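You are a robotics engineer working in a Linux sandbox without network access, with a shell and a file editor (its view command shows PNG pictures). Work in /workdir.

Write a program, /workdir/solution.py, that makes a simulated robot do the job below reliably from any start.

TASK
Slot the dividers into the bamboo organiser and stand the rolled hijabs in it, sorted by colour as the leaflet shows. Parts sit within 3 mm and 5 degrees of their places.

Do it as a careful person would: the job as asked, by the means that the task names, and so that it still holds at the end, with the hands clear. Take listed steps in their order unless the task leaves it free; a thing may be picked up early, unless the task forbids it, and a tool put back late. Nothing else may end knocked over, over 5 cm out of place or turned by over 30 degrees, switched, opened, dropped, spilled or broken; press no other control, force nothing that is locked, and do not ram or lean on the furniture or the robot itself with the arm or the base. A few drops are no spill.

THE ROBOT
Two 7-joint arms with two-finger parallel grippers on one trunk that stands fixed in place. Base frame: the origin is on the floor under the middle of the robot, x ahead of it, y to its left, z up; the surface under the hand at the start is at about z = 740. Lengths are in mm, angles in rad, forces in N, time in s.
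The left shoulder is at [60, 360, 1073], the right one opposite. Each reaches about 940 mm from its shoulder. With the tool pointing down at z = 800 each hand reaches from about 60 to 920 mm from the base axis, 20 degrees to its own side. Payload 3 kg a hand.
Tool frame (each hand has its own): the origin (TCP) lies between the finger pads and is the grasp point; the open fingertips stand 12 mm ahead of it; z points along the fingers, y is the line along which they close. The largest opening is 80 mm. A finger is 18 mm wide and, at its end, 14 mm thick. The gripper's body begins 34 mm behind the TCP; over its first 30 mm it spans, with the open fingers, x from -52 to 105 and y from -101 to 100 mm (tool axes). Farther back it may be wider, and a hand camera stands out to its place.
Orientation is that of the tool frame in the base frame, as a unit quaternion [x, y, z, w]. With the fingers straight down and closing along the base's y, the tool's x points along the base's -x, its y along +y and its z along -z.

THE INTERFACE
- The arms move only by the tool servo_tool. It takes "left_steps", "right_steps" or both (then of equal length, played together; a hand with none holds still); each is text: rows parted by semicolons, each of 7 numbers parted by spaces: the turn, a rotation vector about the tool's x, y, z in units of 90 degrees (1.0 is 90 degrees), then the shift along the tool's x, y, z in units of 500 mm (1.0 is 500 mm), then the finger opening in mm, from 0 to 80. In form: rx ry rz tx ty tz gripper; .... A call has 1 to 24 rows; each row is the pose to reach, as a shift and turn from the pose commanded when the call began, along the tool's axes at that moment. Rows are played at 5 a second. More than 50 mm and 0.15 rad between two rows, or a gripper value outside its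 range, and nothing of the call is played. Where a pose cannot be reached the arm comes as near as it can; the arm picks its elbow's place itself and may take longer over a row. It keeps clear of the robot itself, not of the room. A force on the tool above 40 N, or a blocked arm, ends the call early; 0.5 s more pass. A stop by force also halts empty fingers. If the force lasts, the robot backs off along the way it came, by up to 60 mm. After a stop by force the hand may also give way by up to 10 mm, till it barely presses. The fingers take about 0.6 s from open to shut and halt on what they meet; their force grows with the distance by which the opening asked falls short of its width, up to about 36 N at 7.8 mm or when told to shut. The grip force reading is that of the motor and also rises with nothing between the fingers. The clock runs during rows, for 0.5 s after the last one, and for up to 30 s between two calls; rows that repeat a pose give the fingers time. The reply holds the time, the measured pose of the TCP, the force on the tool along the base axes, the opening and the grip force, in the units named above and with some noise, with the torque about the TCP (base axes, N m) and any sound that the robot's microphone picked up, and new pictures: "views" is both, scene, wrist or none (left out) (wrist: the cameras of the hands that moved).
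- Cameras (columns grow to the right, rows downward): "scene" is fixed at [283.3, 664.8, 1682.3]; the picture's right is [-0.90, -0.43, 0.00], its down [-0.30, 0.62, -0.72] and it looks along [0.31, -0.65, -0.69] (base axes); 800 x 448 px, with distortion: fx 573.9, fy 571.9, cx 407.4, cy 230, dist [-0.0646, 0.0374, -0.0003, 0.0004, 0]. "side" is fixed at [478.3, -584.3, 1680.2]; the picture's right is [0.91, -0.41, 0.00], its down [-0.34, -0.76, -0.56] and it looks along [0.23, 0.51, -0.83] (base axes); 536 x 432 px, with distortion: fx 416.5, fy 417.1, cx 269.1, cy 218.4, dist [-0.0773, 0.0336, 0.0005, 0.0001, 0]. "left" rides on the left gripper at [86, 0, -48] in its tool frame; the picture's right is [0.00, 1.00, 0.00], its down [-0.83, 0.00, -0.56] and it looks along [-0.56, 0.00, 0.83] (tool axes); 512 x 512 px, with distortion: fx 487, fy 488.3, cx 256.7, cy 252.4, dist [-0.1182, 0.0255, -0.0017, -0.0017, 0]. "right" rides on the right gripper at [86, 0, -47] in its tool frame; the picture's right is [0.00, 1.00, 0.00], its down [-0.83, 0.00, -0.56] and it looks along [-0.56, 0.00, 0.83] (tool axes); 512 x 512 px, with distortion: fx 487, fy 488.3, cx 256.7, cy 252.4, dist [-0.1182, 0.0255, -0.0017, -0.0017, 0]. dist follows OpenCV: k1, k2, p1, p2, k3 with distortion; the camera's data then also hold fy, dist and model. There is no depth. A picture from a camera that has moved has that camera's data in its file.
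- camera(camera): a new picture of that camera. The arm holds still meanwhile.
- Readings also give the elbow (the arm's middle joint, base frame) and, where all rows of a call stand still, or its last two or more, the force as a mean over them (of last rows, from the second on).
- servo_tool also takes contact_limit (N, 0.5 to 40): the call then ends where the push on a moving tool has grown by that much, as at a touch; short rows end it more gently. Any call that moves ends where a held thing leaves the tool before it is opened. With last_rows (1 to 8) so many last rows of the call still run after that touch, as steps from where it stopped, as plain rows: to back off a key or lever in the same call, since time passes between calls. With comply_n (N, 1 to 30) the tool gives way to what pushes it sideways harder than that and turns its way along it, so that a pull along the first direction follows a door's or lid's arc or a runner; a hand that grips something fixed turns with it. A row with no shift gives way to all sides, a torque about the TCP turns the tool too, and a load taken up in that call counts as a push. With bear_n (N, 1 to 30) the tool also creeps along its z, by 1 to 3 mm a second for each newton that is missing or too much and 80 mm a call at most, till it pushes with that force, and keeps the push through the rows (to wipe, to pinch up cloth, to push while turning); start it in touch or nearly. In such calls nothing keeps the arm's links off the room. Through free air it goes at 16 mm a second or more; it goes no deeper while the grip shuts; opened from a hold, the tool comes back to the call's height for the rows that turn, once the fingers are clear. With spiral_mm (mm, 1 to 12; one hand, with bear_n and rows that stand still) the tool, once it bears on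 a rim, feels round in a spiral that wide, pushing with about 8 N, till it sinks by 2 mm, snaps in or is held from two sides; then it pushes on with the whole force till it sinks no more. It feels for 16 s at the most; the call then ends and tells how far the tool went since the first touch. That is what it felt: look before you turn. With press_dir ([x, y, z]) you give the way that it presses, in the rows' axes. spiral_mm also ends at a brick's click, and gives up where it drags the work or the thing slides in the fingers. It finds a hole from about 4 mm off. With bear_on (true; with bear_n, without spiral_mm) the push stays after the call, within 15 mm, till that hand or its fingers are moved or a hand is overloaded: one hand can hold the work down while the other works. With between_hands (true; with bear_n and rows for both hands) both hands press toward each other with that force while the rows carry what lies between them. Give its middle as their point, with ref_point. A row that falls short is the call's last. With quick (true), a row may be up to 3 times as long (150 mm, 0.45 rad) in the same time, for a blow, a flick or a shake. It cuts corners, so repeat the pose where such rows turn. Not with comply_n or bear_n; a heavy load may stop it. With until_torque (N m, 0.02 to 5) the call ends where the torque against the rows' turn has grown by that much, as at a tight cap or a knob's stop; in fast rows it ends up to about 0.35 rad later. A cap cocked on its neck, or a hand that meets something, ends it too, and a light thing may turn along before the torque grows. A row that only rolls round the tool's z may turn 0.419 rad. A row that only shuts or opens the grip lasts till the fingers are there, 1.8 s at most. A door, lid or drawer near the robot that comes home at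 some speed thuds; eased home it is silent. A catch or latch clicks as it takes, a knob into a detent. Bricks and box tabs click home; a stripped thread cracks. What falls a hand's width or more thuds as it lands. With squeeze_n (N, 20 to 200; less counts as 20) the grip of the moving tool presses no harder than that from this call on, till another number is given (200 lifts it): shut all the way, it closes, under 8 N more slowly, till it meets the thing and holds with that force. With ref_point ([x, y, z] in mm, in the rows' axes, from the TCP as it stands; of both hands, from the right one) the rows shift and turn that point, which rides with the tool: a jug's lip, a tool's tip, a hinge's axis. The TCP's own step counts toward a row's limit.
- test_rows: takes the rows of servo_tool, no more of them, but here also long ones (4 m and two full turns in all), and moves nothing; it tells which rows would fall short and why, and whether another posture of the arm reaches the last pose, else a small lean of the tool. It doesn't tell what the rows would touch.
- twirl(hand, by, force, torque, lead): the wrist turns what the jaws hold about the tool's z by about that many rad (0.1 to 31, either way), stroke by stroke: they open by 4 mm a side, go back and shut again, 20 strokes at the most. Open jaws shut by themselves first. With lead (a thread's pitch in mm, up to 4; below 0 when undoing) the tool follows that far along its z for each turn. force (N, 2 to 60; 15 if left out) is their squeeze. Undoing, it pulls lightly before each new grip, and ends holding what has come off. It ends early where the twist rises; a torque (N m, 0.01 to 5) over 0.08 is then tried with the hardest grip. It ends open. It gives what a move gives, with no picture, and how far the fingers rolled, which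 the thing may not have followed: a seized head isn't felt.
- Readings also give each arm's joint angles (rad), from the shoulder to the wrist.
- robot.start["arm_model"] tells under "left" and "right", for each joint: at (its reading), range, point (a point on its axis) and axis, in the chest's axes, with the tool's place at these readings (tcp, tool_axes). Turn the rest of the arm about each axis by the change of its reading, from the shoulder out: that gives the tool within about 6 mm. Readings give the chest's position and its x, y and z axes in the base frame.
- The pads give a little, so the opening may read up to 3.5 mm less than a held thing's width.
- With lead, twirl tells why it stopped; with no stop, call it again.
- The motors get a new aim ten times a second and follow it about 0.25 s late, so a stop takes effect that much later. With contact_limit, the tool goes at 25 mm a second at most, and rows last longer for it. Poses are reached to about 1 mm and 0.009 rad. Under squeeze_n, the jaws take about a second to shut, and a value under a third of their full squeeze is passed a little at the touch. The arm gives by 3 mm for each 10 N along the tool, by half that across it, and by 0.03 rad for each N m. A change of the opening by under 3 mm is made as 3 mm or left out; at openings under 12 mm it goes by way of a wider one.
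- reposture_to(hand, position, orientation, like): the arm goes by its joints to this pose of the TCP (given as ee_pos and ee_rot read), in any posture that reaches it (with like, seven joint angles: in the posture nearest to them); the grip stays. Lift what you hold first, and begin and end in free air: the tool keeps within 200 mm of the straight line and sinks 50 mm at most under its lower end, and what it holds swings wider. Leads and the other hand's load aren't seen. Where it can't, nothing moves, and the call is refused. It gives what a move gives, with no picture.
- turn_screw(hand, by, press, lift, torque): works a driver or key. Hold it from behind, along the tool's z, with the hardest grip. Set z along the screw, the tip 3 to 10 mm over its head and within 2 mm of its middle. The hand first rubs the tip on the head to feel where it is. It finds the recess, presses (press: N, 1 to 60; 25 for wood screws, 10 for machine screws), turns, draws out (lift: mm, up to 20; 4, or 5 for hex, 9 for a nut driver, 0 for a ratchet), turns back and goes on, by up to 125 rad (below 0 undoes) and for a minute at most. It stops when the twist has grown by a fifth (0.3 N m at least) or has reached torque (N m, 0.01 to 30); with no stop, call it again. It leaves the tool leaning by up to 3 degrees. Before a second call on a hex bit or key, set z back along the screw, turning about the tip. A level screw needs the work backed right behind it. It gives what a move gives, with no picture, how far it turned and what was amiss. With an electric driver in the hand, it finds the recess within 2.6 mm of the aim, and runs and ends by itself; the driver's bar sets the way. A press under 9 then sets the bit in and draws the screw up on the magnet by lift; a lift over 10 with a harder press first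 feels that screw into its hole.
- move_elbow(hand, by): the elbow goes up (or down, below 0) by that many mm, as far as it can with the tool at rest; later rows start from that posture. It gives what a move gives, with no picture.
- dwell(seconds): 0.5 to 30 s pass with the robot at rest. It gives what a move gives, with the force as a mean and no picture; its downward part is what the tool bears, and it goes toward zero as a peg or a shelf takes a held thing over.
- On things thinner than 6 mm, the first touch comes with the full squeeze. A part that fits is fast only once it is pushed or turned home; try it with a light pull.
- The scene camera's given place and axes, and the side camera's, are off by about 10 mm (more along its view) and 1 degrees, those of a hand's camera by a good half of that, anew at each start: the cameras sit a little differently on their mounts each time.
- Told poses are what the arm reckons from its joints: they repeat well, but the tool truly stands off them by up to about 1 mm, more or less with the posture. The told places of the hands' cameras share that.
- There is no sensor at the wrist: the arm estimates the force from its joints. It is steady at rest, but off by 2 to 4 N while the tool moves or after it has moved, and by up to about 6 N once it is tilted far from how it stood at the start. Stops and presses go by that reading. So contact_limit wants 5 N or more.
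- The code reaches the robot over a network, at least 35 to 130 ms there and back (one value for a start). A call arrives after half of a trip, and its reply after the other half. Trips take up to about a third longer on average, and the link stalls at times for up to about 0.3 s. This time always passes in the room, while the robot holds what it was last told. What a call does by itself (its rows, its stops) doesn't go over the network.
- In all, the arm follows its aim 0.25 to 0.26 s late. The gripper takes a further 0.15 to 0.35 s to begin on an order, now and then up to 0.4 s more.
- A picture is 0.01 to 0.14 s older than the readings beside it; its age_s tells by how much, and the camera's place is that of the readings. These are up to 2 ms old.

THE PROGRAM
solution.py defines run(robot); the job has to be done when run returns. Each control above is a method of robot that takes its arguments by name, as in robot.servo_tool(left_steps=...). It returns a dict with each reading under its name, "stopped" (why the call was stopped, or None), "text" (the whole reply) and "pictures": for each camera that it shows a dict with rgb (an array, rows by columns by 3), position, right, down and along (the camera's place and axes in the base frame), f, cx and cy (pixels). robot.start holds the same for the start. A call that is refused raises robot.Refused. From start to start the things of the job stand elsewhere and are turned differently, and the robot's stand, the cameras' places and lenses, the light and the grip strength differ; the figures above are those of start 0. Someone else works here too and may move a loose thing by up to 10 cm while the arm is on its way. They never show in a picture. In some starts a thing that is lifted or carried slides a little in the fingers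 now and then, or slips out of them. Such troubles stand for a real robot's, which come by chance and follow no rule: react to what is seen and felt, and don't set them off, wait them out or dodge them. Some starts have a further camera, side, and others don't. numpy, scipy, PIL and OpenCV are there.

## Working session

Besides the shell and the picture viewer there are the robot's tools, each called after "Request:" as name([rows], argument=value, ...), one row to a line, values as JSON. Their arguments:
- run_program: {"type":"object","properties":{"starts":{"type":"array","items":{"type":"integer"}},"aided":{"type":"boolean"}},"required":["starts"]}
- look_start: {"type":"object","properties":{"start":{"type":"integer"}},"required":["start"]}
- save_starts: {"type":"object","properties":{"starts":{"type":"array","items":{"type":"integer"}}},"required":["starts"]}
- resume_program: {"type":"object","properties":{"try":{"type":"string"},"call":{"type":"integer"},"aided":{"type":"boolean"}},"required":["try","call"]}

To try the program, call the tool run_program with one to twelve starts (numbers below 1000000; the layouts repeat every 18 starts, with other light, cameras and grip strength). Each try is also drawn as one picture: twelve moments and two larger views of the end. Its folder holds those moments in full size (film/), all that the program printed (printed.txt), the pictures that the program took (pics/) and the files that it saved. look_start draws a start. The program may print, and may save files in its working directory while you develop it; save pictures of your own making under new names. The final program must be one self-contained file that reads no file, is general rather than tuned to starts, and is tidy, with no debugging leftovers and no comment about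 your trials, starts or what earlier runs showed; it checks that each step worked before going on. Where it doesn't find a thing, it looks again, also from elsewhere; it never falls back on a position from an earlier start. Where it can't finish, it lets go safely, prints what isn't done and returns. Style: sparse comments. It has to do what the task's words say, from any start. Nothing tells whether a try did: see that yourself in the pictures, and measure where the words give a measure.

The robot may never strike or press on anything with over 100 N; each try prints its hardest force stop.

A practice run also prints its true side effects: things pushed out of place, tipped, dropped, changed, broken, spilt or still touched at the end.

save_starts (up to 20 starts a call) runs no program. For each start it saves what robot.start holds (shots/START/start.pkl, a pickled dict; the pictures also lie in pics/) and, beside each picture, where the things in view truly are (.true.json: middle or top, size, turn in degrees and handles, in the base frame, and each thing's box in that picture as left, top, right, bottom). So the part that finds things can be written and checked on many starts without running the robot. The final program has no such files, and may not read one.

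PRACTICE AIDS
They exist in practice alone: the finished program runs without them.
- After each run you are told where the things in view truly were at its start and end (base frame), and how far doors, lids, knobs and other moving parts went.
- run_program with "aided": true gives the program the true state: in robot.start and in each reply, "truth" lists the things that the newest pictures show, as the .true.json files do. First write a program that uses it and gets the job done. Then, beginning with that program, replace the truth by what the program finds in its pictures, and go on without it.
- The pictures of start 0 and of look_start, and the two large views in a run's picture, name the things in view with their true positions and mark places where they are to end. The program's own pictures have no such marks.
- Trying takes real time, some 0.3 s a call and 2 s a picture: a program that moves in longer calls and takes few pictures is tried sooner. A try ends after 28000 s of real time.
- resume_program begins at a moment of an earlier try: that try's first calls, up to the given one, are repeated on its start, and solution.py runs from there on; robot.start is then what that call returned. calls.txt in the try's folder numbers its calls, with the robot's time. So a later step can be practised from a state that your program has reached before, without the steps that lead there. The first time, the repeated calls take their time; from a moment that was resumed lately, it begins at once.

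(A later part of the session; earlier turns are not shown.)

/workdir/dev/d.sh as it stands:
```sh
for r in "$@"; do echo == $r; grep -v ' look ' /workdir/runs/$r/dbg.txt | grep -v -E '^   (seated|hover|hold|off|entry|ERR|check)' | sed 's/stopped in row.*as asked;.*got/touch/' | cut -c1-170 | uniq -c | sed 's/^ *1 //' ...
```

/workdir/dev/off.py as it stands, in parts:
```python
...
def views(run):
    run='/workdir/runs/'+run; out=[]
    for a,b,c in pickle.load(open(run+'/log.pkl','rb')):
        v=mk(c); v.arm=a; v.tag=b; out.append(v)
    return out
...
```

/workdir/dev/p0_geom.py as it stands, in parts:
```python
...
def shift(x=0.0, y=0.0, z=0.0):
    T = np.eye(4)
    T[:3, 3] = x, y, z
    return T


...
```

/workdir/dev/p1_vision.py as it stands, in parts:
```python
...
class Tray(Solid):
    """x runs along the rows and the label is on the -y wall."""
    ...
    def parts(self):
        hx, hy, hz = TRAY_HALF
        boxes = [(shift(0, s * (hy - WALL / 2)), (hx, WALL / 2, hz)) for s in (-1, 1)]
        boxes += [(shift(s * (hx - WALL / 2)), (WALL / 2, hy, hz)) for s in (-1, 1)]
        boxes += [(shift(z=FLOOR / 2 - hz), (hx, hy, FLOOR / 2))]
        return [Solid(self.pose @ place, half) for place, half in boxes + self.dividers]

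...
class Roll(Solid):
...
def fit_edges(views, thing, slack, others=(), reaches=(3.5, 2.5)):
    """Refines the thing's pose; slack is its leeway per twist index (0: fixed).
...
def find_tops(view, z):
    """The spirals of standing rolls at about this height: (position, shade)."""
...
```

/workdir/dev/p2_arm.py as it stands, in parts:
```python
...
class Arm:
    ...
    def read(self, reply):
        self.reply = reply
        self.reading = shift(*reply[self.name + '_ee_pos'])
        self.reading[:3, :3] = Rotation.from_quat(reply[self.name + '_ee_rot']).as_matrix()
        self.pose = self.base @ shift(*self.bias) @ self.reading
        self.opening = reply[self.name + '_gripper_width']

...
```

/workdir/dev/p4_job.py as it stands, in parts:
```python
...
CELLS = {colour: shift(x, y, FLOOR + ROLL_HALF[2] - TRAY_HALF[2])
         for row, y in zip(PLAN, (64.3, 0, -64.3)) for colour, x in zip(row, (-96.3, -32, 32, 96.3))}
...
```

Request:
run_program(starts=[100,101,102,103,104,105,106,107,108,109,110,111], aided=true)

```text
start 100: the program ran to its end; ended at 683 s after 445 calls; force stops 0; side effects: none; picture: runs/023_start100/film.png
truly, at the start (base frame, mm): bamboo organiser middle [656.0, 36.0, 772.0], turned -89.0 degrees; long divider middle [817.0, 142.0, 775.0], turned -93.0 degrees; long divider middle [852.0, 140.0, 775.0], turned -93.0 degrees; short divider middle [798.0, -95.0, 775.0], turned -93.0 degrees; short divider middle [833.0, -97.0, 775.0], turned -93.0 degrees; short divider middle [868.0, -99.0, 775.0], turned -93.0 degrees; rolled hijab middle [659.0, -149.0, 786.0], turned -2.0 degrees; rolled hijab middle [518.0, 257.0, 786.0], turned -121.0 degrees; rolled hijab middle [621.0, -294.0, 786.0],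 turned -58.0 degrees; rolled hijab middle [620.0, 393.0, 786.0], turned -115.0 degrees; rolled hijab middle [745.0, 247.0, 786.0], turned -125.0 degrees; rolled hijab middle [436.0, -264.0, 786.0], turned -129.0 degrees; rolled hijab middle [784.0, 386.0, 786.0], turned -81.0 degrees; rolled hijab middle [708.0, -233.0, 786.0], turned 5.0 degrees; rolled hijab middle [566.0, -209.0, 786.0], turned -54.0 degrees; rolled hijab middle [522.0, 346.0, 786.0], turned -26.0 degrees
truly, at the end (base frame, mm): bamboo organiser middle [656.0, 37.0, 772.0], turned -89.0 degrees; long divider middle [689.0, 37.0, 774.0], turned -89.0 degrees; long divider middle [625.0, 37.0, 774.0], turned -89.0 degrees; short divider middle [656.0, 101.0, 774.0], turned -180.0 degrees; short divider middle [656.0, 37.0, 774.0], turned -180.0 degrees; short divider middle [658.0, -27.0, 774.0], turned -180.0 degrees; rolled hijab middle [721.0, 132.0, 791.0], turned 58.0 degrees; rolled hijab middle [721.0, 69.0, 791.0], turned -120.0 degrees; rolled hijab middle [721.0, 5.0, 791.0], turned 3.0 degrees; rolled hijab middle [722.0, -59.0, 791.0], turned -129.0 degrees; rolled hijab middle [656.0, 132.0, 791.0], turned -109.0 degrees; rolled hijab middle [656.0, 69.0, 791.0], turned -99.0 degrees; rolled hijab middle [657.0, 5.0, 791.0], turned -111.0 degrees; rolled hijab middle [657.0, -60.0, 791.0], turned 20.0 degrees; rolled hijab middle [591.0, 132.0, 791.0], turned -54.0 degrees; rolled hijab middle [592.0, 68.0, 791.0], turned -55.0 degrees
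  NOTE _dstand ('blue',) it doesn't stand in the middle of its cell
  NOTE _dstand ('orange',) it has been moved
FINAL 10 1.9
END 682.9 674.1

start 101: the program ran to its end; ended at 650 s after 431 calls; force stops 0; side effects: none; picture: runs/023_start101/film.png
truly, at the start (base frame, mm): bamboo organiser middle [586.0, -70.0, 772.0], turned -90.0 degrees; long divider middle [779.0, 47.0, 775.0], turned -92.0 degrees; long divider middle [814.0, 46.0, 775.0], turned -92.0 degrees; short divider middle [742.0, -210.0, 775.0], turned -90.0 degrees; short divider middle [777.0, -210.0, 775.0], turned -90.0 degrees; short divider middle [812.0, -210.0, 775.0], turned -90.0 degrees; rolled hijab middle [602.0, -283.0, 786.0], turned 175.0 degrees; rolled hijab middle [432.0, 3.0, 786.0], turned -124.0 degrees; rolled hijab middle [640.0, -402.0, 786.0], turned 177.0 degrees; rolled hijab middle [549.0, 237.0, 786.0], turned 62.0 degrees; rolled hijab middle [711.0, 132.0, 786.0], turned 23.0 degrees; rolled hijab middle [453.0, -360.0, 786.0], turned -127.0 degrees; rolled hijab middle [708.0, 240.0, 786.0], turned -100.0 degrees; rolled hijab middle [775.0, -349.0, 786.0], turned -1.0 degrees; rolled hijab middle [417.0, -186.0, 786.0], turned -32.0 degrees; rolled hijab middle [414.0, 113.0, 786.0], turned -86.0 degrees
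truly, at the end (base frame, mm): bamboo organiser middle [586.0, -70.0, 772.0], turned -90.0 degrees; long divider middle [619.0, -70.0, 774.0], turned -90.0 degrees; long divider middle [555.0, -70.0, 774.0], turned -90.0 degrees; short divider middle [587.0, -6.0, 774.0], turned 180.0 degrees; short divider middle [587.0, -70.0, 774.0], turned 180.0 degrees; short divider middle [587.0, -134.0, 774.0], turned 180.0 degrees; rolled hijab middle [651.0, 26.0, 791.0], turned 175.0 degrees; rolled hijab middle [652.0, -38.0, 791.0], turned -138.0 degrees; rolled hijab middle [652.0, -102.0, 791.0], turned -168.0 degrees; rolled hijab middle [651.0, -167.0, 791.0], turned 48.0 degrees; rolled hijab middle [587.0, 27.0, 791.0], turned 99.0 degrees; rolled hijab middle [588.0, -38.0, 791.0], turned -97.0 degrees; rolled hijab middle [587.0, -101.0, 791.0], turned -116.0 degrees; rolled hijab middle [588.0, -166.0, 791.0], turned 29.0 degrees; rolled hijab middle [524.0, 27.0, 791.0], turned -17.0 degrees; rolled hijab middle [523.0, -38.0, 791.0], turned -71.0 degrees
  NOTE _dstand ('pink',) it doesn't stand in the middle of its cell
  NOTE _dstand ('tan',) it doesn't stand in the middle of its cell
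FINAL 10 1.3
END 641.8 649.6

start 102: the program ran to its end; ended at 607 s after 389 calls; force stops 0; side effects: none; picture: runs/023_start102/film.png
truly, at the start (base frame, mm): bamboo organiser middle [581.0, -16.0, 772.0], turned -88.0 degrees; long divider middle [746.0, 176.0, 775.0], turned -94.0 degrees; long divider middle [781.0, 173.0, 775.0], turned -94.0 degrees; short divider middle [742.0, -160.0, 775.0], turned -90.0 degrees; short divider middle [777.0, -160.0, 775.0], turned -90.0 degrees; short divider middle [812.0, -160.0, 775.0], turned -90.0 degrees; rolled hijab middle [607.0, -210.0, 786.0], turned 19.0 degrees; rolled hijab middle [378.0, 210.0, 786.0], turned 142.0 degrees; rolled hijab middle [580.0, -337.0, 786.0], turned -174.0 degrees; rolled hijab middle [498.0, 192.0, 786.0], turned -29.0 degrees; rolled hijab middle [680.0, 246.0, 786.0], turned 88.0 degrees; rolled hijab middle [400.0, -151.0, 786.0], turned -121.0 degrees; rolled hijab middle [674.0, 348.0, 786.0], turned -25.0 degrees; rolled hijab middle [765.0, -316.0, 786.0], turned 82.0 degrees; rolled hijab middle [507.0, -212.0, 786.0], turned -23.0 degrees; rolled hijab middle [432.0, 298.0, 786.0], turned 91.0 degrees
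truly, at the end (base frame, mm): bamboo organiser middle [581.0, -16.0, 772.0], turned -88.0 degrees; long divider middle [614.0, -15.0, 774.0], turned -88.0 degrees; long divider middle [550.0, -17.0, 774.0], turned -88.0 degrees; short divider middle [580.0, 48.0, 774.0], turned -178.0 degrees; short divider middle [582.0, -16.0, 774.0], turned -178.0 degrees; short divider middle [585.0, -80.0, 774.0], turned -178.0 degrees; rolled hijab middle [643.0, 83.0, 791.0], turned 36.0 degrees; rolled hijab middle [646.0, 19.0, 791.0], turned 84.0 degrees; rolled hijab middle [648.0, -45.0, 791.0], turned -126.0 degrees; rolled hijab middle [649.0, -109.0, 791.0], turned -42.0 degrees; rolled hijab middle [579.0, 80.0, 791.0], turned 76.0 degrees; rolled hijab middle [582.0, 16.0, 791.0], turned -89.0 degrees; rolled hijab middle [583.0, -48.0, 791.0], turned -52.0 degrees; rolled hijab middle [586.0, -112.0, 791.0], turned 130.0 degrees; rolled hijab middle [515.0, 78.0, 791.0], turned -51.0 degrees; rolled hijab middle [516.0, 14.0, 791.0], turned 78.0 degrees
FINAL 10 1.4
END 597.8 607.3

start 103: the program ran to its end; ended at 651 s after 417 calls; force stops 0; side effects: none; picture: runs/023_start103/film.png
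truly, at the start (base frame, mm): bamboo organiser middle [586.0, -20.0, 772.0], turned -90.0 degrees; long divider middle [767.0, 121.0, 775.0], turned -89.0 degrees; long divider middle [802.0, 121.0, 775.0], turned -89.0 degrees; short divider middle [742.0, -160.0, 775.0], turned -90.0 degrees; short divider middle [777.0, -160.0, 775.0], turned -90.0 degrees; short divider middle [812.0, -160.0, 775.0], turned -90.0 degrees; rolled hijab middle [588.0, -227.0, 786.0], turned -169.0 degrees; rolled hijab middle [530.0, 187.0, 786.0], turned -85.0 degrees; rolled hijab middle [599.0, -334.0, 786.0], turned 132.0 degrees; rolled hijab middle [554.0, 324.0, 786.0], turned 95.0 degrees; rolled hijab middle [689.0, 197.0, 786.0], turned 38.0 degrees; rolled hijab middle [497.0, -361.0, 786.0], turned 111.0 degrees; rolled hijab middle [704.0, 278.0, 786.0], turned -66.0 degrees; rolled hijab middle [695.0, -331.0, 786.0], turned -6.0 degrees; rolled hijab middle [503.0, -256.0, 786.0], turned -66.0 degrees; rolled hijab middle [446.0, 199.0, 786.0], turned -120.0 degrees
truly, at the end (base frame, mm): bamboo organiser middle [587.0, -20.0, 772.0], turned -90.0 degrees; long divider middle [620.0, -20.0, 774.0], turned -90.0 degrees; long divider middle [556.0, -19.0, 774.0], turned -90.0 degrees; short divider middle [589.0, 44.0, 774.0], turned 180.0 degrees; short divider middle [588.0, -20.0, 774.0], turned 180.0 degrees; short divider middle [588.0, -84.0, 774.0], turned 179.0 degrees; rolled hijab middle [653.0, 77.0, 791.0], turned -169.0 degrees; rolled hijab middle [652.0, 12.0, 791.0], turned -85.0 degrees; rolled hijab middle [653.0, -51.0, 791.0], turned 162.0 degrees; rolled hijab middle [651.0, -116.0, 791.0], turned 79.0 degrees; rolled hijab middle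 [588.0, 77.0, 791.0], turned 38.0 degrees; rolled hijab middle [589.0, 13.0, 791.0], turned 111.0 degrees; rolled hijab middle [588.0, -51.0, 791.0], turned -73.0 degrees; rolled hijab middle [587.0, -117.0, 791.0], turned -21.0 degrees; rolled hijab middle [525.0, 77.0, 791.0], turned -66.0 degrees; rolled hijab middle [524.0, 12.0, 791.0], turned -121.0 degrees
  NOTE slot (True,) it isn't right down in its grooves
  NOTE _dstand ('red',) it has been moved
  NOTE _dstand ('red',) it has been moved
FINAL 10 1.5
END 643.2 651.0

start 104: the program ran to its end; ended at 629 s after 409 calls; force stops 0; side effects: none; picture: runs/023_start104/film.png
truly, at the start (base frame, mm): bamboo organiser middle [566.0, -131.0, 772.0], turned -11.0 degrees; long divider middle [817.0, 4.0, 775.0], turned -92.0 degrees; long divider middle [852.0, 3.0, 775.0], turned -92.0 degrees; short divider middle [792.0, -260.0, 775.0], turned -90.0 degrees; short divider middle [827.0, -260.0, 775.0], turned -90.0 degrees; short divider middle [862.0, -260.0, 775.0], turned -90.0 degrees; rolled hijab middle [660.0, -309.0, 786.0], turned 16.0 degrees; rolled hijab middle [453.0, 109.0, 786.0], turned -38.0 degrees; rolled hijab middle [645.0, -440.0, 786.0], turned -130.0 degrees; rolled hijab middle [644.0, 178.0, 786.0], turned -179.0 degrees; rolled hijab middle [743.0, 103.0, 786.0], turned 62.0 degrees; rolled hijab middle [378.0, -332.0, 786.0], turned -124.0 degrees; rolled hijab middle [764.0, 200.0, 786.0], turned 171.0 degrees; rolled hijab middle [832.0, -416.0, 786.0], turned 155.0 degrees; rolled hijab middle [515.0, -317.0, 786.0], turned -12.0 degrees; rolled hijab middle [570.0, 91.0, 786.0], turned 7.0 degrees
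truly, at the end (base frame, mm): bamboo organiser middle [566.0, -132.0, 772.0], turned -11.0 degrees; long divider middle [572.0, -100.0, 774.0], turned 169.0 degrees; long divider middle [560.0, -163.0, 774.0], turned 169.0 degrees; short divider middle [503.0, -119.0, 774.0], turned -101.0 degrees; short divider middle [565.0, -132.0, 774.0], turned -101.0 degrees; short divider middle [629.0, -143.0, 774.0], turned -101.0 degrees; rolled hijab middle [483.0, -49.0, 791.0], turned 37.0 degrees; rolled hijab middle [547.0, -61.0, 791.0], turned -49.0 degrees; rolled hijab middle [610.0, -74.0, 791.0], turned -112.0 degrees; rolled hijab middle [672.0, -87.0, 791.0], turned 155.0 degrees; rolled hijab middle [471.0, -112.0, 791.0], turned 51.0 degrees; rolled hijab middle [536.0, -125.0, 791.0], turned -61.0 degrees; rolled hijab middle [598.0, -138.0, 791.0], turned 146.0 degrees; rolled hijab middle [662.0, -149.0, 791.0], turned -171.0 degrees; rolled hijab middle [459.0, -176.0, 791.0], turned -8.0 degrees; rolled hijab middle [523.0, -188.0, 791.0], turned 12.0 degrees
  NOTE _dstand ('green',) it has been moved
FINAL 10 1.6
END 620.9 629.1

start 105: the program ran to its end; ended at 644 s after 427 calls; force stops 0; side effects: none; picture: runs/023_start105/film.png
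truly, at the start (base frame, mm): bamboo organiser middle [571.0, -74.0, 772.0], turned -91.0 degrees; long divider middle [767.0, 78.0, 775.0], turned -98.0 degrees; long divider middle [802.0, 74.0, 775.0], turned -98.0 degrees; short divider middle [742.0, -210.0, 775.0], turned -90.0 degrees; short divider middle [777.0, -210.0, 775.0], turned -90.0 degrees; short divider middle [812.0, -210.0, 775.0], turned -90.0 degrees; rolled hijab middle [569.0, -279.0, 786.0], turned 37.0 degrees; rolled hijab middle [390.0, 157.0, 786.0], turned -122.0 degrees; rolled hijab middle [557.0, -391.0, 786.0], turned 53.0 degrees; rolled hijab middle [621.0, 198.0, 786.0], turned 177.0 degrees; rolled hijab middle [675.0, 120.0, 786.0], turned 30.0 degrees; rolled hijab middle [348.0, -263.0, 786.0], turned -170.0 degrees; rolled hijab middle [708.0, 220.0, 786.0], turned -88.0 degrees; rolled hijab middle [721.0, -395.0, 786.0], turned 78.0 degrees; rolled hijab middle [337.0, -143.0, 786.0], turned 7.0 degrees; rolled hijab middle [627.0, 290.0, 786.0], turned -150.0 degrees
truly, at the end (base frame, mm): bamboo organiser middle [571.0, -74.0, 772.0], turned -91.0 degrees; long divider middle [604.0, -75.0, 774.0], turned -91.0 degrees; long divider middle [540.0, -74.0, 774.0], turned -91.0 degrees; short divider middle [573.0, -11.0, 774.0], turned 179.0 degrees; short divider middle [572.0, -74.0, 774.0], turned 179.0 degrees; short divider middle [571.0, -139.0, 774.0], turned 179.0 degrees; rolled hijab middle [637.0, 21.0, 791.0], turned 52.0 degrees; rolled hijab middle [637.0, -43.0, 791.0], turned -123.0 degrees; rolled hijab middle [637.0, -107.0, 791.0], turned 82.0 degrees; rolled hijab middle [634.0, -171.0, 791.0], turned 177.0 degrees; rolled hijab middle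 [572.0, 22.0, 791.0], turned 45.0 degrees; rolled hijab middle [572.0, -44.0, 791.0], turned -170.0 degrees; rolled hijab middle [571.0, -106.0, 791.0], turned -134.0 degrees; rolled hijab middle [572.0, -171.0, 791.0], turned 138.0 degrees; rolled hijab middle [509.0, 22.0, 791.0], turned 36.0 degrees; rolled hijab middle [507.0, -42.0, 791.0], turned -165.0 degrees
  NOTE _dstand ('green',) it isn't seen standing in its cell
  NOTE _dstand ('black',) it doesn't stand in the middle of its cell
FINAL 10 2.0
END 636.8 644.4

start 106: the program ran to its end; ended at 755 s after 470 calls; force stops 0; side effects: none; picture: runs/023_start106/film.png
truly, at the start (base frame, mm): bamboo organiser middle [596.0, 34.0, 772.0], turned -91.0 degrees; long divider middle [765.0, 141.0, 775.0], turned -79.0 degrees; long divider middle [800.0, 148.0, 775.0], turned -79.0 degrees; short divider middle [742.0, -110.0, 775.0], turned -90.0 degrees; short divider middle [777.0, -110.0, 775.0], turned -90.0 degrees; short divider middle [812.0, -110.0, 775.0], turned -90.0 degrees; rolled hijab middle [612.0, -152.0, 786.0], turned 8.0 degrees; rolled hijab middle [531.0, 264.0, 786.0], turned -89.0 degrees; rolled hijab middle [607.0, -240.0, 786.0], turned -140.0 degrees; rolled hijab middle [459.0, 392.0, 786.0], turned 68.0 degrees; rolled hijab middle [687.0, 220.0, 786.0], turned 44.0 degrees; rolled hijab middle [417.0, -249.0, 786.0], turned 174.0 degrees; rolled hijab middle [725.0, 386.0, 786.0], turned -94.0 degrees; rolled hijab middle [713.0, -279.0, 786.0], turned -55.0 degrees; rolled hijab middle [416.0, -140.0, 786.0], turned 123.0 degrees; rolled hijab middle [366.0, 156.0, 786.0], turned 44.0 degrees
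truly, at the end (base frame, mm): bamboo organiser middle [596.0, 34.0, 772.0], turned -91.0 degrees; long divider middle [629.0, 34.0, 774.0], turned -91.0 degrees; long divider middle [565.0, 35.0, 774.0], turned -91.0 degrees; short divider middle [598.0, 98.0, 774.0], turned 179.0 degrees; short divider middle [597.0, 34.0, 774.0], turned 179.0 degrees; short divider middle [597.0, -30.0, 774.0], turned 179.0 degrees; rolled hijab middle [664.0, 130.0, 791.0], turned 97.0 degrees; rolled hijab middle [662.0, 66.0, 791.0], turned -105.0 degrees; rolled hijab middle [662.0, 2.0, 791.0], turned -126.0 degrees; rolled hijab middle [661.0, -63.0, 791.0], turned 37.0 degrees; rolled hijab middle [599.0, 131.0, 791.0], turned 58.0 degrees; rolled hijab middle [598.0, 67.0, 791.0], turned 173.0 degrees; rolled hijab middle [598.0, 3.0, 791.0], turned -125.0 degrees; rolled hijab middle [595.0, -62.0, 791.0], turned -71.0 degrees; rolled hijab middle [535.0, 131.0, 791.0], turned 122.0 degrees; rolled hijab middle [533.0, 67.0, 791.0], turned 59.0 degrees
  NOTE _dstand ('blue',) it doesn't stand in the middle of its cell
  NOTE _dstand ('black',) it doesn't stand in the middle of its cell
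  NOTE _dstand ('black',) it slipped out of the fingers
FINAL 10 2.0
END 754.8 747.1

start 107: the program ran to its end; ended at 748 s after 455 calls; force stops 0; side effects: none; picture: runs/023_start107/film.png
truly, at the start (base frame, mm): bamboo organiser middle [636.0, -70.0, 772.0], turned -90.0 degrees; long divider middle [822.0, 39.0, 775.0], turned -84.0 degrees; long divider middle [856.0, 42.0, 775.0], turned -84.0 degrees; short divider middle [792.0, -210.0, 775.0], turned -90.0 degrees; short divider middle [827.0, -210.0, 775.0], turned -90.0 degrees; short divider middle [862.0, -210.0, 775.0], turned -90.0 degrees; rolled hijab middle [640.0, -259.0, 786.0], turned -175.0 degrees; rolled hijab middle [507.0, 147.0, 786.0], turned 97.0 degrees; rolled hijab middle [661.0, -370.0, 786.0], turned -121.0 degrees; rolled hijab middle [631.0, 262.0, 786.0], turned -162.0 degrees; rolled hijab middle [750.0, 124.0, 786.0], turned 44.0 degrees; rolled hijab middle [491.0, -401.0, 786.0], turned -6.0 degrees; rolled hijab middle [746.0, 259.0, 786.0], turned 146.0 degrees; rolled hijab middle [822.0, -365.0, 786.0], turned -114.0 degrees; rolled hijab middle [522.0, -303.0, 786.0], turned 102.0 degrees; rolled hijab middle [493.0, 305.0, 786.0], turned -144.0 degrees
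truly, at the end (base frame, mm): bamboo organiser middle [636.0, -70.0, 772.0], turned -90.0 degrees; long divider middle [669.0, -70.0, 774.0], turned -90.0 degrees; long divider middle [605.0, -70.0, 774.0], turned -90.0 degrees; short divider middle [637.0, -6.0, 774.0], turned 180.0 degrees; short divider middle [637.0, -71.0, 774.0], turned -180.0 degrees; short divider middle [637.0, -134.0, 774.0], turned 180.0 degrees; rolled hijab middle [701.0, 25.0, 791.0], turned -175.0 degrees; rolled hijab middle [701.0, -39.0, 791.0], turned -173.0 degrees; rolled hijab middle [702.0, -103.0, 791.0], turned -105.0 degrees; rolled hijab middle [701.0, -167.0, 791.0], turned -163.0 degrees; rolled hijab middle [638.0, 26.0, 791.0], turned 74.0 degrees; rolled hijab middle [638.0, -39.0, 791.0], turned 40.0 degrees; rolled hijab middle [637.0, -102.0, 791.0], turned 101.0 degrees; rolled hijab middle [638.0, -166.0, 791.0], turned -84.0 degrees; rolled hijab middle [572.0, 26.0, 791.0], turned 117.0 degrees; rolled hijab middle [573.0, -38.0, 791.0], turned -159.0 degrees
  NOTE slot (False,) it slipped out of the fingers
  NOTE slot (False,) it slipped out of the fingers
  NOTE _dstand ('orange',) it has been moved
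FINAL 10 1.4
END 739.9 747.4

start 108: the program ran to its end; ended at 704 s after 458 calls; force stops 0; side effects: none; picture: runs/023_start108/film.png
truly, at the start (base frame, mm): bamboo organiser middle [634.0, -79.0, 772.0], turned -91.0 degrees; long divider middle [820.0, 53.0, 775.0], turned -92.0 degrees; long divider middle [855.0, 52.0, 775.0], turned -92.0 degrees; short divider middle [792.0, -210.0, 775.0], turned -90.0 degrees; short divider middle [827.0, -210.0, 775.0], turned -90.0 degrees; short divider middle [862.0, -210.0, 775.0], turned -90.0 degrees; rolled hijab middle [657.0, -260.0, 786.0], turned 19.0 degrees; rolled hijab middle [458.0, 57.0, 786.0], turned 10.0 degrees; rolled hijab middle [675.0, -368.0, 786.0], turned -126.0 degrees; rolled hijab middle [627.0, 207.0, 786.0], turned 104.0 degrees; rolled hijab middle [754.0, 117.0, 786.0], turned 41.0 degrees; rolled hijab middle [586.0, -396.0, 786.0], turned 102.0 degrees; rolled hijab middle [731.0, 254.0, 786.0], turned -111.0 degrees; rolled hijab middle [863.0, -383.0, 786.0], turned -164.0 degrees; rolled hijab middle [434.0, -269.0, 786.0], turned -30.0 degrees; rolled hijab middle [469.0, 227.0, 786.0], turned 32.0 degrees
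truly, at the end (base frame, mm): bamboo organiser middle [634.0, -79.0, 772.0], turned -91.0 degrees; long divider middle [666.0, -79.0, 774.0], turned -91.0 degrees; long divider middle [603.0, -78.0, 774.0], turned -91.0 degrees; short divider middle [636.0, -15.0, 774.0], turned 179.0 degrees; short divider middle [635.0, -79.0, 774.0], turned 179.0 degrees; short divider middle [634.0, -143.0, 774.0], turned -1.0 degrees; rolled hijab middle [702.0, 16.0, 791.0], turned 18.0 degrees; rolled hijab middle [701.0, -48.0, 791.0], turned 8.0 degrees; rolled hijab middle [699.0, -112.0, 791.0], turned -99.0 degrees; rolled hijab middle [697.0, -177.0, 791.0], turned -2.0 degrees; rolled hijab middle [637.0, 17.0, 791.0], turned 85.0 degrees; rolled hijab middle [635.0, -46.0, 791.0], turned 131.0 degrees; rolled hijab middle [633.0, -112.0, 791.0], turned -127.0 degrees; rolled hijab middle [633.0, -175.0, 791.0], turned 135.0 degrees; rolled hijab middle [572.0, 17.0, 791.0], turned -17.0 degrees; rolled hijab middle [570.0, -47.0, 791.0], turned 31.0 degrees
  NOTE _dstand ('teal',) it doesn't stand in the middle of its cell
  NOTE _dstand ('blue',) it doesn't stand in the middle of its cell
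FINAL 10 2.2
END 694.6 703.5

start 109: the program ran to its end; ended at 844 s after 532 calls; force stops 0; side effects: none; picture: runs/023_start109/film.png
truly, at the start (base frame, mm): bamboo organiser middle [595.0, -24.0, 772.0], turned -92.0 degrees; long divider middle [773.0, 89.0, 775.0], turned -92.0 degrees; long divider middle [808.0, 87.0, 775.0], turned -92.0 degrees; short divider middle [742.0, -160.0, 775.0], turned -90.0 degrees; short divider middle [777.0, -160.0, 775.0], turned -90.0 degrees; short divider middle [812.0, -160.0, 775.0], turned -90.0 degrees; rolled hijab middle [592.0, -209.0, 786.0], turned 0.0 degrees; rolled hijab middle [432.0, 81.0, 786.0], turned 95.0 degrees; rolled hijab middle [604.0, -285.0, 786.0], turned -144.0 degrees; rolled hijab middle [571.0, 267.0, 786.0], turned 146.0 degrees; rolled hijab middle [699.0, 242.0, 786.0], turned 113.0 degrees; rolled hijab middle [487.0, -327.0, 786.0], turned 57.0 degrees; rolled hijab middle [724.0, 326.0, 786.0], turned 170.0 degrees; rolled hijab middle [695.0, -305.0, 786.0], turned 103.0 degrees; rolled hijab middle [416.0, -181.0, 786.0], turned -144.0 degrees; rolled hijab middle [432.0, 201.0, 786.0], turned 157.0 degrees
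truly, at the end (base frame, mm): bamboo organiser middle [595.0, -24.0, 772.0], turned -92.0 degrees; long divider middle [628.0, -25.0, 774.0], turned -91.0 degrees; long divider middle [563.0, -23.0, 774.0], turned -92.0 degrees; short divider middle [597.0, 40.0, 774.0], turned 178.0 degrees; short divider middle [596.0, -25.0, 774.0], turned 178.0 degrees; short divider middle [594.0, -88.0, 774.0], turned 178.0 degrees; rolled hijab middle [662.0, 70.0, 791.0], turned -63.0 degrees; rolled hijab middle [661.0, 6.0, 791.0], turned 94.0 degrees; rolled hijab middle [658.0, -58.0, 791.0], turned -130.0 degrees; rolled hijab middle [656.0, -122.0, 791.0], turned 38.0 degrees; rolled hijab middle [598.0, 71.0, 791.0], turned 37.0 degrees; rolled hijab middle [596.0, 7.0, 791.0], turned 69.0 degrees; rolled hijab middle [595.0, -57.0, 791.0], turned 154.0 degrees; rolled hijab middle [593.0, -120.0, 791.0], turned 86.0 degrees; rolled hijab middle [533.0, 72.0, 791.0], turned -147.0 degrees; rolled hijab middle [532.0, 10.0, 791.0], turned 156.0 degrees
  NOTE _dstand ('white',) it doesn't stand in the middle of its cell
  NOTE _dstand ('brown',) it slipped out of the fingers
  NOTE _dstand ('black',) it doesn't stand in the middle of its cell
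FINAL 10 3.1
END 834.4 843.9

start 110: the program ran to its end; ended at 693 s after 435 calls; force stops 0; side effects: none; picture: runs/023_start110/film.png
truly, at the start (base frame, mm): bamboo organiser middle [574.0, -75.0, 772.0], turned -88.0 degrees; long divider middle [783.0, 59.0, 775.0], turned -89.0 degrees; long divider middle [818.0, 60.0, 775.0], turned -89.0 degrees; short divider middle [742.0, -210.0, 775.0], turned -90.0 degrees; short divider middle [777.0, -210.0, 775.0], turned -90.0 degrees; short divider middle [812.0, -210.0, 775.0], turned -90.0 degrees; rolled hijab middle [575.0, -278.0, 786.0], turned -133.0 degrees; rolled hijab middle [410.0, 74.0, 786.0], turned -175.0 degrees; rolled hijab middle [574.0, -422.0, 786.0], turned 85.0 degrees; rolled hijab middle [610.0, 231.0, 786.0], turned -176.0 degrees; rolled hijab middle [705.0, 163.0, 786.0], turned 56.0 degrees; rolled hijab middle [497.0, -395.0, 786.0], turned -79.0 degrees; rolled hijab middle [750.0, 249.0, 786.0], turned -85.0 degrees; rolled hijab middle [733.0, -358.0, 786.0], turned 59.0 degrees; rolled hijab middle [494.0, -302.0, 786.0], turned -5.0 degrees; rolled hijab middle [492.0, 157.0, 786.0], turned 140.0 degrees
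truly, at the end (base frame, mm): bamboo organiser middle [574.0, -75.0, 772.0], turned -88.0 degrees; long divider middle [607.0, -73.0, 774.0], turned -88.0 degrees; long divider middle [543.0, -76.0, 774.0], turned -88.0 degrees; short divider middle [573.0, -11.0, 774.0], turned -178.0 degrees; short divider middle [575.0, -74.0, 774.0], turned -178.0 degrees; short divider middle [577.0, -138.0, 774.0], turned -178.0 degrees; rolled hijab middle [636.0, 24.0, 791.0], turned -131.0 degrees; rolled hijab middle [637.0, -40.0, 791.0], turned -143.0 degrees; rolled hijab middle [640.0, -104.0, 791.0], turned 117.0 degrees; rolled hijab middle [643.0, -168.0, 791.0], turned -136.0 degrees; rolled hijab middle [571.0, 22.0, 791.0], turned -2.0 degrees; rolled hijab middle [575.0, -42.0, 791.0], turned -76.0 degrees; rolled hijab middle [575.0, -107.0, 791.0], turned -97.0 degrees; rolled hijab middle [579.0, -172.0, 791.0], turned 125.0 degrees; rolled hijab middle [508.0, 19.0, 791.0], turned 14.0 degrees; rolled hijab middle [509.0, -46.0, 791.0], turned 143.0 degrees
  NOTE _dstand ('purple',) it has been moved
  NOTE _dstand ('pink',) it doesn't stand in the middle of its cell
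  NOTE _dstand ('black',) it doesn't stand in the middle of its cell
FINAL 10 1.7
END 683.3 692.6

start 111: the program ran to its end; ended at 775 s after 495 calls; force stops 0; side effects: none; picture: runs/023_start111/film.png
truly, at the start (base frame, mm): bamboo organiser middle [632.0, 27.0, 772.0], turned -87.0 degrees; long divider middle [822.0, 209.0, 775.0], turned -88.0 degrees; long divider middle [857.0, 210.0, 775.0], turned -88.0 degrees; short divider middle [792.0, -110.0, 775.0], turned -90.0 degrees; short divider middle [827.0, -110.0, 775.0], turned -90.0 degrees; short divider middle [862.0, -110.0, 775.0], turned -90.0 degrees; rolled hijab middle [596.0, -154.0, 786.0], turned 0.0 degrees; rolled hijab middle [455.0, 148.0, 786.0], turned 15.0 degrees; rolled hijab middle [602.0, -274.0, 786.0], turned -117.0 degrees; rolled hijab middle [677.0, 312.0, 786.0], turned 171.0 degrees; rolled hijab middle [743.0, 218.0, 786.0], turned 54.0 degrees; rolled hijab middle [383.0, -266.0, 786.0], turned 154.0 degrees; rolled hijab middle [760.0, 347.0, 786.0], turned 48.0 degrees; rolled hijab middle [815.0, -277.0, 786.0], turned -159.0 degrees; rolled hijab middle [431.0, -152.0, 786.0], turned -41.0 degrees; rolled hijab middle [522.0, 325.0, 786.0], turned 130.0 degrees
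truly, at the end (base frame, mm): bamboo organiser middle [632.0, 27.0, 772.0], turned -87.0 degrees; long divider middle [665.0, 28.0, 774.0], turned -87.0 degrees; long divider middle [601.0, 25.0, 774.0], turned -87.0 degrees; short divider middle [630.0, 90.0, 774.0], turned -177.0 degrees; short divider middle [633.0, 26.0, 774.0], turned -177.0 degrees; short divider middle [636.0, -37.0, 774.0], turned 3.0 degrees; rolled hijab middle [694.0, 126.0, 791.0], turned 34.0 degrees; rolled hijab middle [697.0, 61.0, 791.0], turned 16.0 degrees; rolled hijab middle [699.0, -2.0, 791.0], turned -100.0 degrees; rolled hijab middle [701.0, -67.0, 791.0], turned 147.0 degrees; rolled hijab middle [627.0, 123.0, 791.0], turned 86.0 degrees; rolled hijab middle [632.0, 59.0, 791.0], turned -166.0 degrees; rolled hijab middle [635.0, -5.0, 791.0], turned 21.0 degrees; rolled hijab middle [637.0, -70.0, 791.0], turned -127.0 degrees; rolled hijab middle [564.0, 120.0, 791.0], turned -39.0 degrees; rolled hijab middle [568.0, 55.0, 791.0], turned 120.0 degrees
  NOTE _dstand ('tan',) it doesn't stand in the middle of its cell
  NOTE _dstand ('brown',) it slipped out of the fingers
  NOTE _dstand ('black',) it doesn't stand in the middle of its cell
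FINAL 10 2.0
END 774.9 767.5
```

```bash
cd /workdir; cat > dev/errs.py <<'E'
import sys,glob,re,numpy as np
np.set_printoptions(precision=2,suppress=True,linewidth=200)
R=[]
for f in sorted(sum([glob.glob(f'/workdir/runs/{p}*/dbg.txt') for p in sys.argv[1:]],[])):
    rows=[]
    for l in open(f):
        if l.startswith('   ERR'):
            w=l.split(); v=np.array(w[3:],float)
            if np.abs(v[:2]).max()<5: rows.append((w[1],w[2],v))
    A=np.array([r[2] for r in rows]); ok=~np.isnan(A[:,4])
    print(f.split('/')[-2],len(A),'pred',A[:,:2].mean(0),A[:,:2].std(0),'seen',A[:,2:4].mean(0),A[:,2:4].std(0),'true-seen',(A[ok,4:6]-A[ok,2:4]).mean(0),(A[ok,4:6]-A[ok,2:4]).std(0),'true',A[ok,4:6].mean(0))
    R+=[(f,)+r for r in rows]
import pickle; pickle.dump(R,open('/tmp/errs.pkl','wb'))
A=np.array([r[3] for r in R]); M=A[:,6:].reshape(-1,2,2)
e=np.einsum('nij,ni->nj',M,A[:,2:4]-A[:,:2]); print('seen-pred in tool frame',e.mean(0),e.std(0))
for arm in ('left','right'):
    k=np.array([r[2]==arm for r in R]); print(arm,k.sum(),'tool',e[k].mean(0),e[k].std(0),'tray',(A[k,2:4]-A[k,:2]).mean(0),(A[k,2:4]-A[k,:2]).std(0))
for c in dict.fromkeys(r[1] for r in R):
    k=np.array([r[1]==c for r in R]); print(c,k.sum(),'seen',A[k,2:4].mean(0),A[k,2:4].std(0),'true-seen',np.nanmean(A[k,4:6]-A[k,2:4],0),np.nanstd(A[k,4:6]-A[k,2:4],0))
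E
python3 dev/errs.py 023 2>/dev/null; sh dev/d.sh 023_start109 | cut -c1-120; grep -E "check|ERR" runs/023_start109/dbg.txt | cut -c1-80
```

```text
023_start100 13 pred [ 0.05 -0.03] [0.33 0.54] seen [-0.25  0.11] [0.44 0.72] true-seen [ 0.87 -0.42] [0.24 0.27] true [ 0.54 -0.19]
023_start101 14 pred [-0.07  0.09] [0.6 0.4] seen [-0.77 -0.29] [0.62 0.78] true-seen [0.69 0.43] [0.43 0.29] true [-0.16  0.25]
023_start102 12 pred [0.04 0.16] [0.38 0.3 ] seen [-0.5  0.1] [0.33 0.54] true-seen [0.29 0.25] [0.4  0.35] true [-0.28  0.41]
023_start103 12 pred [-0.22  0.1 ] [0.55 0.4 ] seen [-0.9  -0.28] [0.68 0.44] true-seen [0.31 0.36] [0.35 0.32] true [-0.53  0.16]
023_start104 12 pred [ 0.17 -0.11] [0.54 0.39] seen [0.06 0.73] [0.76 0.55] true-seen [-0.13 -0.72] [0.33 0.33] true [0.02 0.14]
023_start105 14 pred [-0.22  0.08] [0.24 0.46] seen [-0.29 -0.32] [0.45 0.96] true-seen [0.94 0.09] [0.3  0.45] true [0.59 0.01]
023_start106 15 pred [-0.08  0.13] [0.4  0.42] seen [-0.62 -0.18] [0.84 0.72] true-seen [0.22 0.57] [0.34 0.39] true [-0.55  0.56]
023_start107 12 pred [-0.01  0.01] [0.38 0.47] seen [-0.27  0.21] [0.49 0.59] true-seen [ 0.82 -0.06] [0.32 0.39] true [0.51 0.31]
023_start108 14 pred [0.09 0.16] [0.43 0.45] seen [-0.14 -0.01] [0.95 0.89] true-seen [ 0.16 -0.24] [0.33 0.38] true [-0.06 -0.12]
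023_start109 16 pred [ 0.05 -0.04] [0.46 0.42] seen [-0.73 -0.76] [0.87 0.72] true-seen [ 1.01 -0.09] [0.34 0.37] true [ 0.15 -0.63]
023_start110 14 pred [-0.02 -0.01] [0.38 0.43] seen [-0.42 -0.17] [0.7  0.93] true-seen [ 0.29 -0.15] [0.38 0.45] true [-0.27  0.07]
023_start111 15 pred [0.04 0.12] [0.48 0.45] seen [-0.4  0.3] [0.89 0.92] true-seen [ 0.84 -0.39] [0.4  0.34] true [0.26 0.08]
seen-pred in tool frame [0.22 0.2 ] [0.77 0.61]
left 83 tool [0.65 0.16] [0.68 0.59] tray [-0.55 -0.29] [0.58 0.72]
right 80 tool [-0.23  0.25] [0.59 0.62] tray [-0.3   0.05] [0.61 0.62]
green 14 seen [-0.67  0.49] [0.53 0.75] true-seen [0.52 0.08] [0.49 0.46]
teal 13 seen [-0.61  0.55] [0.61 0.73] true-seen [ 0.58 -0.04] [0.47 0.34]
blue 15 seen [-0.69  0.5 ] [0.67 0.82] true-seen [0.52 0.  ] [0.32 0.63]
purple 13 seen [-0.06  0.  ] [0.64 0.68] true-seen [ 0.36 -0.21] [0.61 0.55]
yellow 12 seen [-0.63  0.07] [0.45 0.69] true-seen [ 0.35 -0.13] [0.57 0.51]
orange 13 seen [-0.74  0.26] [0.88 0.44] true-seen [0.76 0.07] [0.42 0.51]
red 12 seen [-0.67 -0.21] [0.68 0.49] true-seen [ 0.64 -0.03] [0.29 0.57]
pink 14 seen [-0.2  -0.03] [0.73 0.71] true-seen [0.63 0.03] [0.35 0.47]
white 13 seen [-0.45 -0.22] [0.82 0.56] true-seen [0.36 0.02] [0.68 0.55]
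tan 14 seen [-0.45 -0.46] [0.77 0.67] true-seen [ 0.64 -0.12] [0.5  0.43]
brown 12 seen [-0.05 -0.25] [0.63 0.55] true-seen [nan nan] [nan nan]
black 18 seen [-0.17 -1.2 ] [0.89 0.75] true-seen [nan nan] [nan nan]
== 023_start109
  NOTE slot (True,) it wasn't found
   placed green 1.7347865458789142
  NOTE _dstand ('green',) it doesn't stand in the middle of its cell
   placed green 0.6395265983027182
   placed teal 0.8445996135758516
   placed blue 1.6539361019069423
   placed purple 1.4913970524955351
   placed yellow 0.39363109611791425
   placed orange 2.0231443236277613
  NOTE _dstand ('orange',) it doesn't stand in the middle of its cell
   placed orange 0.7295602208582791
   placed red 0.37177366095556635
   placed pink 1.577515439454296
   placed white 2.2940038349015746
  NOTE _dstand ('white',) it doesn't stand in the middle of its cell
   placed white 1.3800815173134282
   placed tan 1.4586894252995848
  NOTE _dstand ('brown',) it slipped out of the fingers
   placed brown 1.1176451684059763
   placed black 2.757363202480421
  NOTE _dstand ('black',) it doesn't stand in the middle of its cell
   placed black 0.9585507465922242
FINAL 10 3.1
   ERR green right -0.87 0.36 -1.37 -1.07 -1.2 -1.23 0.71 -0.71 -0.71 -0.71
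   ERR green left 0.12 0.4 -0.69 -0.21 0.43 -0.25 -0.7 -0.71 -0.71 0.7
   ERR teal left 0.36 0.15 -0.84 0.36 0.44 0.27 -0.71 -0.71 -0.71 0.71
   ERR blue right 0.09 0.3 -1.08 -0.95 -0.19 -0.87 0.71 -0.71 -0.71 -0.71
   ERR purple left 0.76 0.49 -0.13 -1.13 0.54 -1.71 -0.71 0.71 0.71 0.71
   ERR yellow left -0.06 0.29 -0.27 -0.39 0.96 -0.24 -0.71 -0.71 -0.71 0.71
   ERR orange right -0.2 0.1 -1.97 0.45 -1.05 -0.11 0.71 -0.71 -0.71 -0.71
   ERR orange left 0.04 -0.17 -0.08 -0.73 0.98 -0.74 -0.71 -0.71 -0.71 0.71
   ERR red left 0.27 0.16 0.09 -0.36 0.99 -0.22 -0.71 -0.71 -0.71 0.71
   ERR pink right -0.19 0.42 -1.23 -0.39 0.01 0.21 0.71 -0.71 -0.71 -0.71
   ERR white right -0.79 -0.94 -2.59 -0.48 -0.9 -1.28 0.71 -0.7 -0.7 -0.71
   ERR white left 0.02 -0.66 0.45 -1.46 1.45 -1.19 -0.71 -0.71 -0.71 0.71
   ERR tan left -0.43 -0.53 -1.42 -0.61 -0.49 -0.79 -0.71 -0.71 -0.71 0.71
   ERR brown right 0.58 -0.43 -0.25 -1.39 nan nan 0.71 -0.71 -0.71 -0.71
   ERR black left 0.38 -0.27 -1.15 -2.64 nan nan -0.71 -0.71 -0.71 0.71
   ERR black right 0.71 -0.25 0.78 -1.13 nan nan 0.71 -0.71 -0.71 -0.71
   check green 0.6687831751718625
   check teal 0.8924503509243533
   check blue 1.5290693329620682
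   check purple 1.5715909110383657
   check yellow 0.38298141110452927
   check orange 0.7606549083165177
   check red 0.4898497139775887
   check pink 1.6149058244611494
   check white 1.4651086981340453
   check tan 1.47213567941374
   check brown 1.1397830232657988
   check black 1.0116781309690537
```

```bash
cd /workdir; sed -n 1,34p dev/p1_vision.py; sed -n 298,350p dev/p1_vision.py
```

```text
# ---------------------------------------------------------------- the things

class Tray(Solid):
    """x runs along the rows and the label is on the -y wall."""

    def __init__(self, pose, dividers=()):
        super().__init__(pose, TRAY_HALF)
        self.dividers = list(dividers)

    def edges(self, eye):
        hx, hy, hz = TRAY_HALF
        lines = []
        for s, inset in itertools.product((-1, 1), (0, WALL)):
            lines += [[(9 - hx, s * (hy - inset), hz), (hx - 9, s * (hy - inset), hz)],
                      [(s * (hx - inset), 9 - hy, hz), (s * (hx - inset), hy - 9, hz)]]
        return along_lines(lines, 5)

    def parts(self):
        hx, hy, hz = TRAY_HALF
        boxes = [(shift(0, s * (hy - WALL / 2)), (hx, WALL / 2, hz)) for s in (-1, 1)]
        boxes += [(shift(s * (hx - WALL / 2)), (WALL / 2, hy, hz)) for s in (-1, 1)]
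        boxes += [(shift(z=FLOOR / 2 - hz), (hx, hy, FLOOR / 2))]
        return [Solid(self.pose @ place, half) for place, half in boxes + self.dividers]

    def covers(self, point, margin=0.0):
        return bool((np.abs(carry(inv(self.pose), point)[:2]) < TRAY_HALF[:2] + margin).all())


class Divider(Solid):
    """x runs along it; a long one has its notches on top, a short one below."""

    def __init__(self, pose, is_long):


def spiral_match(flat, res):
    """How well each pixel of a flattened picture does as the middle of a roll's spiral."""
    grey = np.log(flat.max(2) + 6)
    ripple = cv2.GaussianBlur(grey, (0, 0), 0.5 / res) - cv2.GaussianBlur(grey, (0, 0), 2.0 / res)
    typical = np.sqrt(cv2.GaussianBlur(ripple ** 2, (0, 0), 3.0 / res))
    ripple /= typical + 0.004
    x, y = np.meshgrid(span(20, res), span(20, res))
    radius = np.hypot(x, y)
    disc = (radius < 19.5) & (radius > 2)
    phase = 2 * np.pi * radius / SPIRAL_PITCH - np.arctan2(y, x)
    parts = [cv2.filter2D(ripple, -1, (disc * wave(phase) / disc.sum()).astype(np.float32))
             for wave in (np.cos, np.sin)]
    return np.hypot(*parts) * np.sqrt(2)


def shade(rgb):
    level = np.log(np.asarray(rgb, float) + 8)
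    mean = level.mean(-1, keepdims=True)
    return np.concatenate([level - mean, mean / 4], -1)


def find_tops(view, z):
    """The spirals of standing rolls at about this height: (position, shade)."""
    corners = view.on_level([(0, 0), (511, 0), (0, 511), (511, 511)], z)[:, :2]
    low, high = np.clip([corners.min(0), corners.max(0)], view.eye[:2] - 450, view.eye[:2] + 450)
    res = 0.5 if view.eye[2] - z < 160 else 1.0
    xs, ys = (np.arange(a - 20, b + 20, res) for a, b in zip(low, high))
    flat, valid = view.flatten(shift(z=z), xs, ys)
    n = int(15 / res)
    whole = cv2.erode(valid.astype(np.uint8), np.ones((2 * n + 1, 2 * n + 1)), borderValue=0)
    match = spiral_match(flat, res)
    tops = []
    for i, j in np.argwhere((match == cv2.dilate(match, np.ones((3 * n, 3 * n)))) & (match * whole > 0.45)):
        near = match[i - 1:i + 2, j - 1:j + 2]
        di, dj = (0.5 * (a - c) / min(a - 2 * b + c, -1e-6) for a, b, c in (near[:, 1], near[1]))
        patch = flat[i - n:i + n + 1, j - n:j + n + 1].reshape(-1, 3)
        tops.append((np.array([xs[j] + dj * res, ys[i] + di * res, z]), shade(patch.mean(0))))
    return tops


def find_leaflet(pairs):
    """The leaflet's leaning face as a slab, from its print seen in pairs of views."""
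    sift, points = cv2.SIFT_create(1500), []
    for a, b in pairs:
        (keys_a, desc_a), (keys_b, desc_b) = (sift.detectAndCompute(v.rgb.mean(2).astype(np.uint8), None)
                                              for v in (a, b))
        if min(len(keys_a), len(keys_b)) < 2:
            continue
        for m, n in cv2.BFMatcher().knnMatch(desc_a, desc_b, 2):
            if m.distance < 0.75 * n.distance:
                rays = np.c_[a.rays(keys_a[m.queryIdx].pt)[0], -b.rays(keys_b[m.trainIdx].pt)[0]]
```

```bash
cd /workdir; python3 dev/errs.py 016 017 019 020 2>/dev/null | grep start | cut -c1-14,88-140; cat > dev/t24.py <<'E'
exec(open('/workdir/dev/off.py').read())
D={}
for s in range(100,112):
    V=views(f'023_start{s}')[-3:]
    tray=Tray(V[0].tray[0]); tray.dividers=V[0].tray[1]
    rolls={c:Roll(p) for p,c in V[1].rolls}
    for c,r in rolls.items():
        o=[x for x in rolls.values() if x is not r]+tray.parts()
        q=Roll(shift(*r.at)); sh,vis=fit_edges(V,q,(3,3,0,0,0,0),o,reaches=(4,2.5))
        D.setdefault(c,[]).append(np.r_[(q.at-r.at)[:2],sh,vis])
    for k in (1,2):
        for top,_ in find_tops(V[k],837):
            c=min(rolls,key=lambda c:np.linalg.norm(rolls[c].top-top))
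            D.setdefault(c+str(k),[]).append((top-rolls[c].top)[:2])
for c in CELLS: 
    A=np.array(D[c]); print(c,'outline-spiral',A[:,:2].mean(0),A[:,:2].std(0),A[:,2:].mean(0).round(1),*[np.mean(D[c+k],0) for k in '12' if c+k in D])
E
python3 dev/t24.py
```

```text
016_start0 14 -0.01  0.46] [0.48 0.38] true [-0.65  0.46]
016_start10 12[0.49 0.  ] [0.32 0.4 ] true [0.04 0.14]
016_start4 13 0.75 0.17] [0.26 0.24] true [0.16 0.19]
016_start7 13 .67 -0.3 ] [0.44 0.49] true [-0.65  0.02]
017_start11 4 0.63 0.31] [0.54 0.25] true [ 0.29 -0.18]
017_start3 3 p66 -0.54] [0.11 0.35] true [-0.37 -0.02]
017_start8 4 p.38 0.7 ] [0.43 0.49] true [0.08 0.99]
019_start11 4 0.95 0.31] [0.34 0.15] true [0.77 0.25]
019_start12 125 0.79] [0.44 0.58] true [0.53 1.  ]
019_start3 6 p0.79 -0.24] [0.21 0.18] true [-0.09  0.05]
020_start11 12[0.8  0.24] [0.43 0.35] true [0.47 0.28]
020_start12 13[0.61 0.94] [0.37 0.38] true [-0.01  0.87]
020_start3 13  0.95 -0.4 ] [0.38 0.37] true [ 0.11 -0.08]
green outline-spiral [ 0.39 -0.15] [0.44 0.27] [  0.7 258.1] [ 0.27 -0.2 ]
teal outline-spiral [ 0.29 -0.43] [0.29 0.32] [  0.6 340.6] [ 0.26 -0.52]
blue outline-spiral [ 0.18 -0.41] [0.37 0.34] [  0.6 338.3] [0.04 0.02]
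purple outline-spiral [ 0.12 -0.32] [0.33 0.37] [  0.6 252.2] [0.19 0.12]
yellow outline-spiral [ 0.12 -0.1 ] [0.41 0.61] [  0.6 257.7] [ 0.16 -0.01]
orange outline-spiral [-0.01 -0.1 ] [0.25 0.39] [  0.6 360.4] [ 0.19 -0.19]
red outline-spiral [ 0.08 -0.18] [0.44 0.37] [  0.6 354.5] [ 0.14 -0.06]
pink outline-spiral [-0.04 -0.23] [0.49 0.46] [  0.7 258.8] [ 0.22 -0.  ]
white outline-spiral [ 0.   -0.09] [0.37 0.52] [  0.6 253. ] [ 0.13 -0.06]
tan outline-spiral [ 0.13 -0.28] [0.34 0.47] [  0.6 341.3] [ 0.15 -0.2 ]
brown outline-spiral [ 0.3  -0.29] [0.27 0.32] [  0.6 345.3] [ 0.2  -0.02]
black outline-spiral [ 0.48 -0.46] [0.39 0.26] [  0.7 255.3] [0.12 0.37]
```

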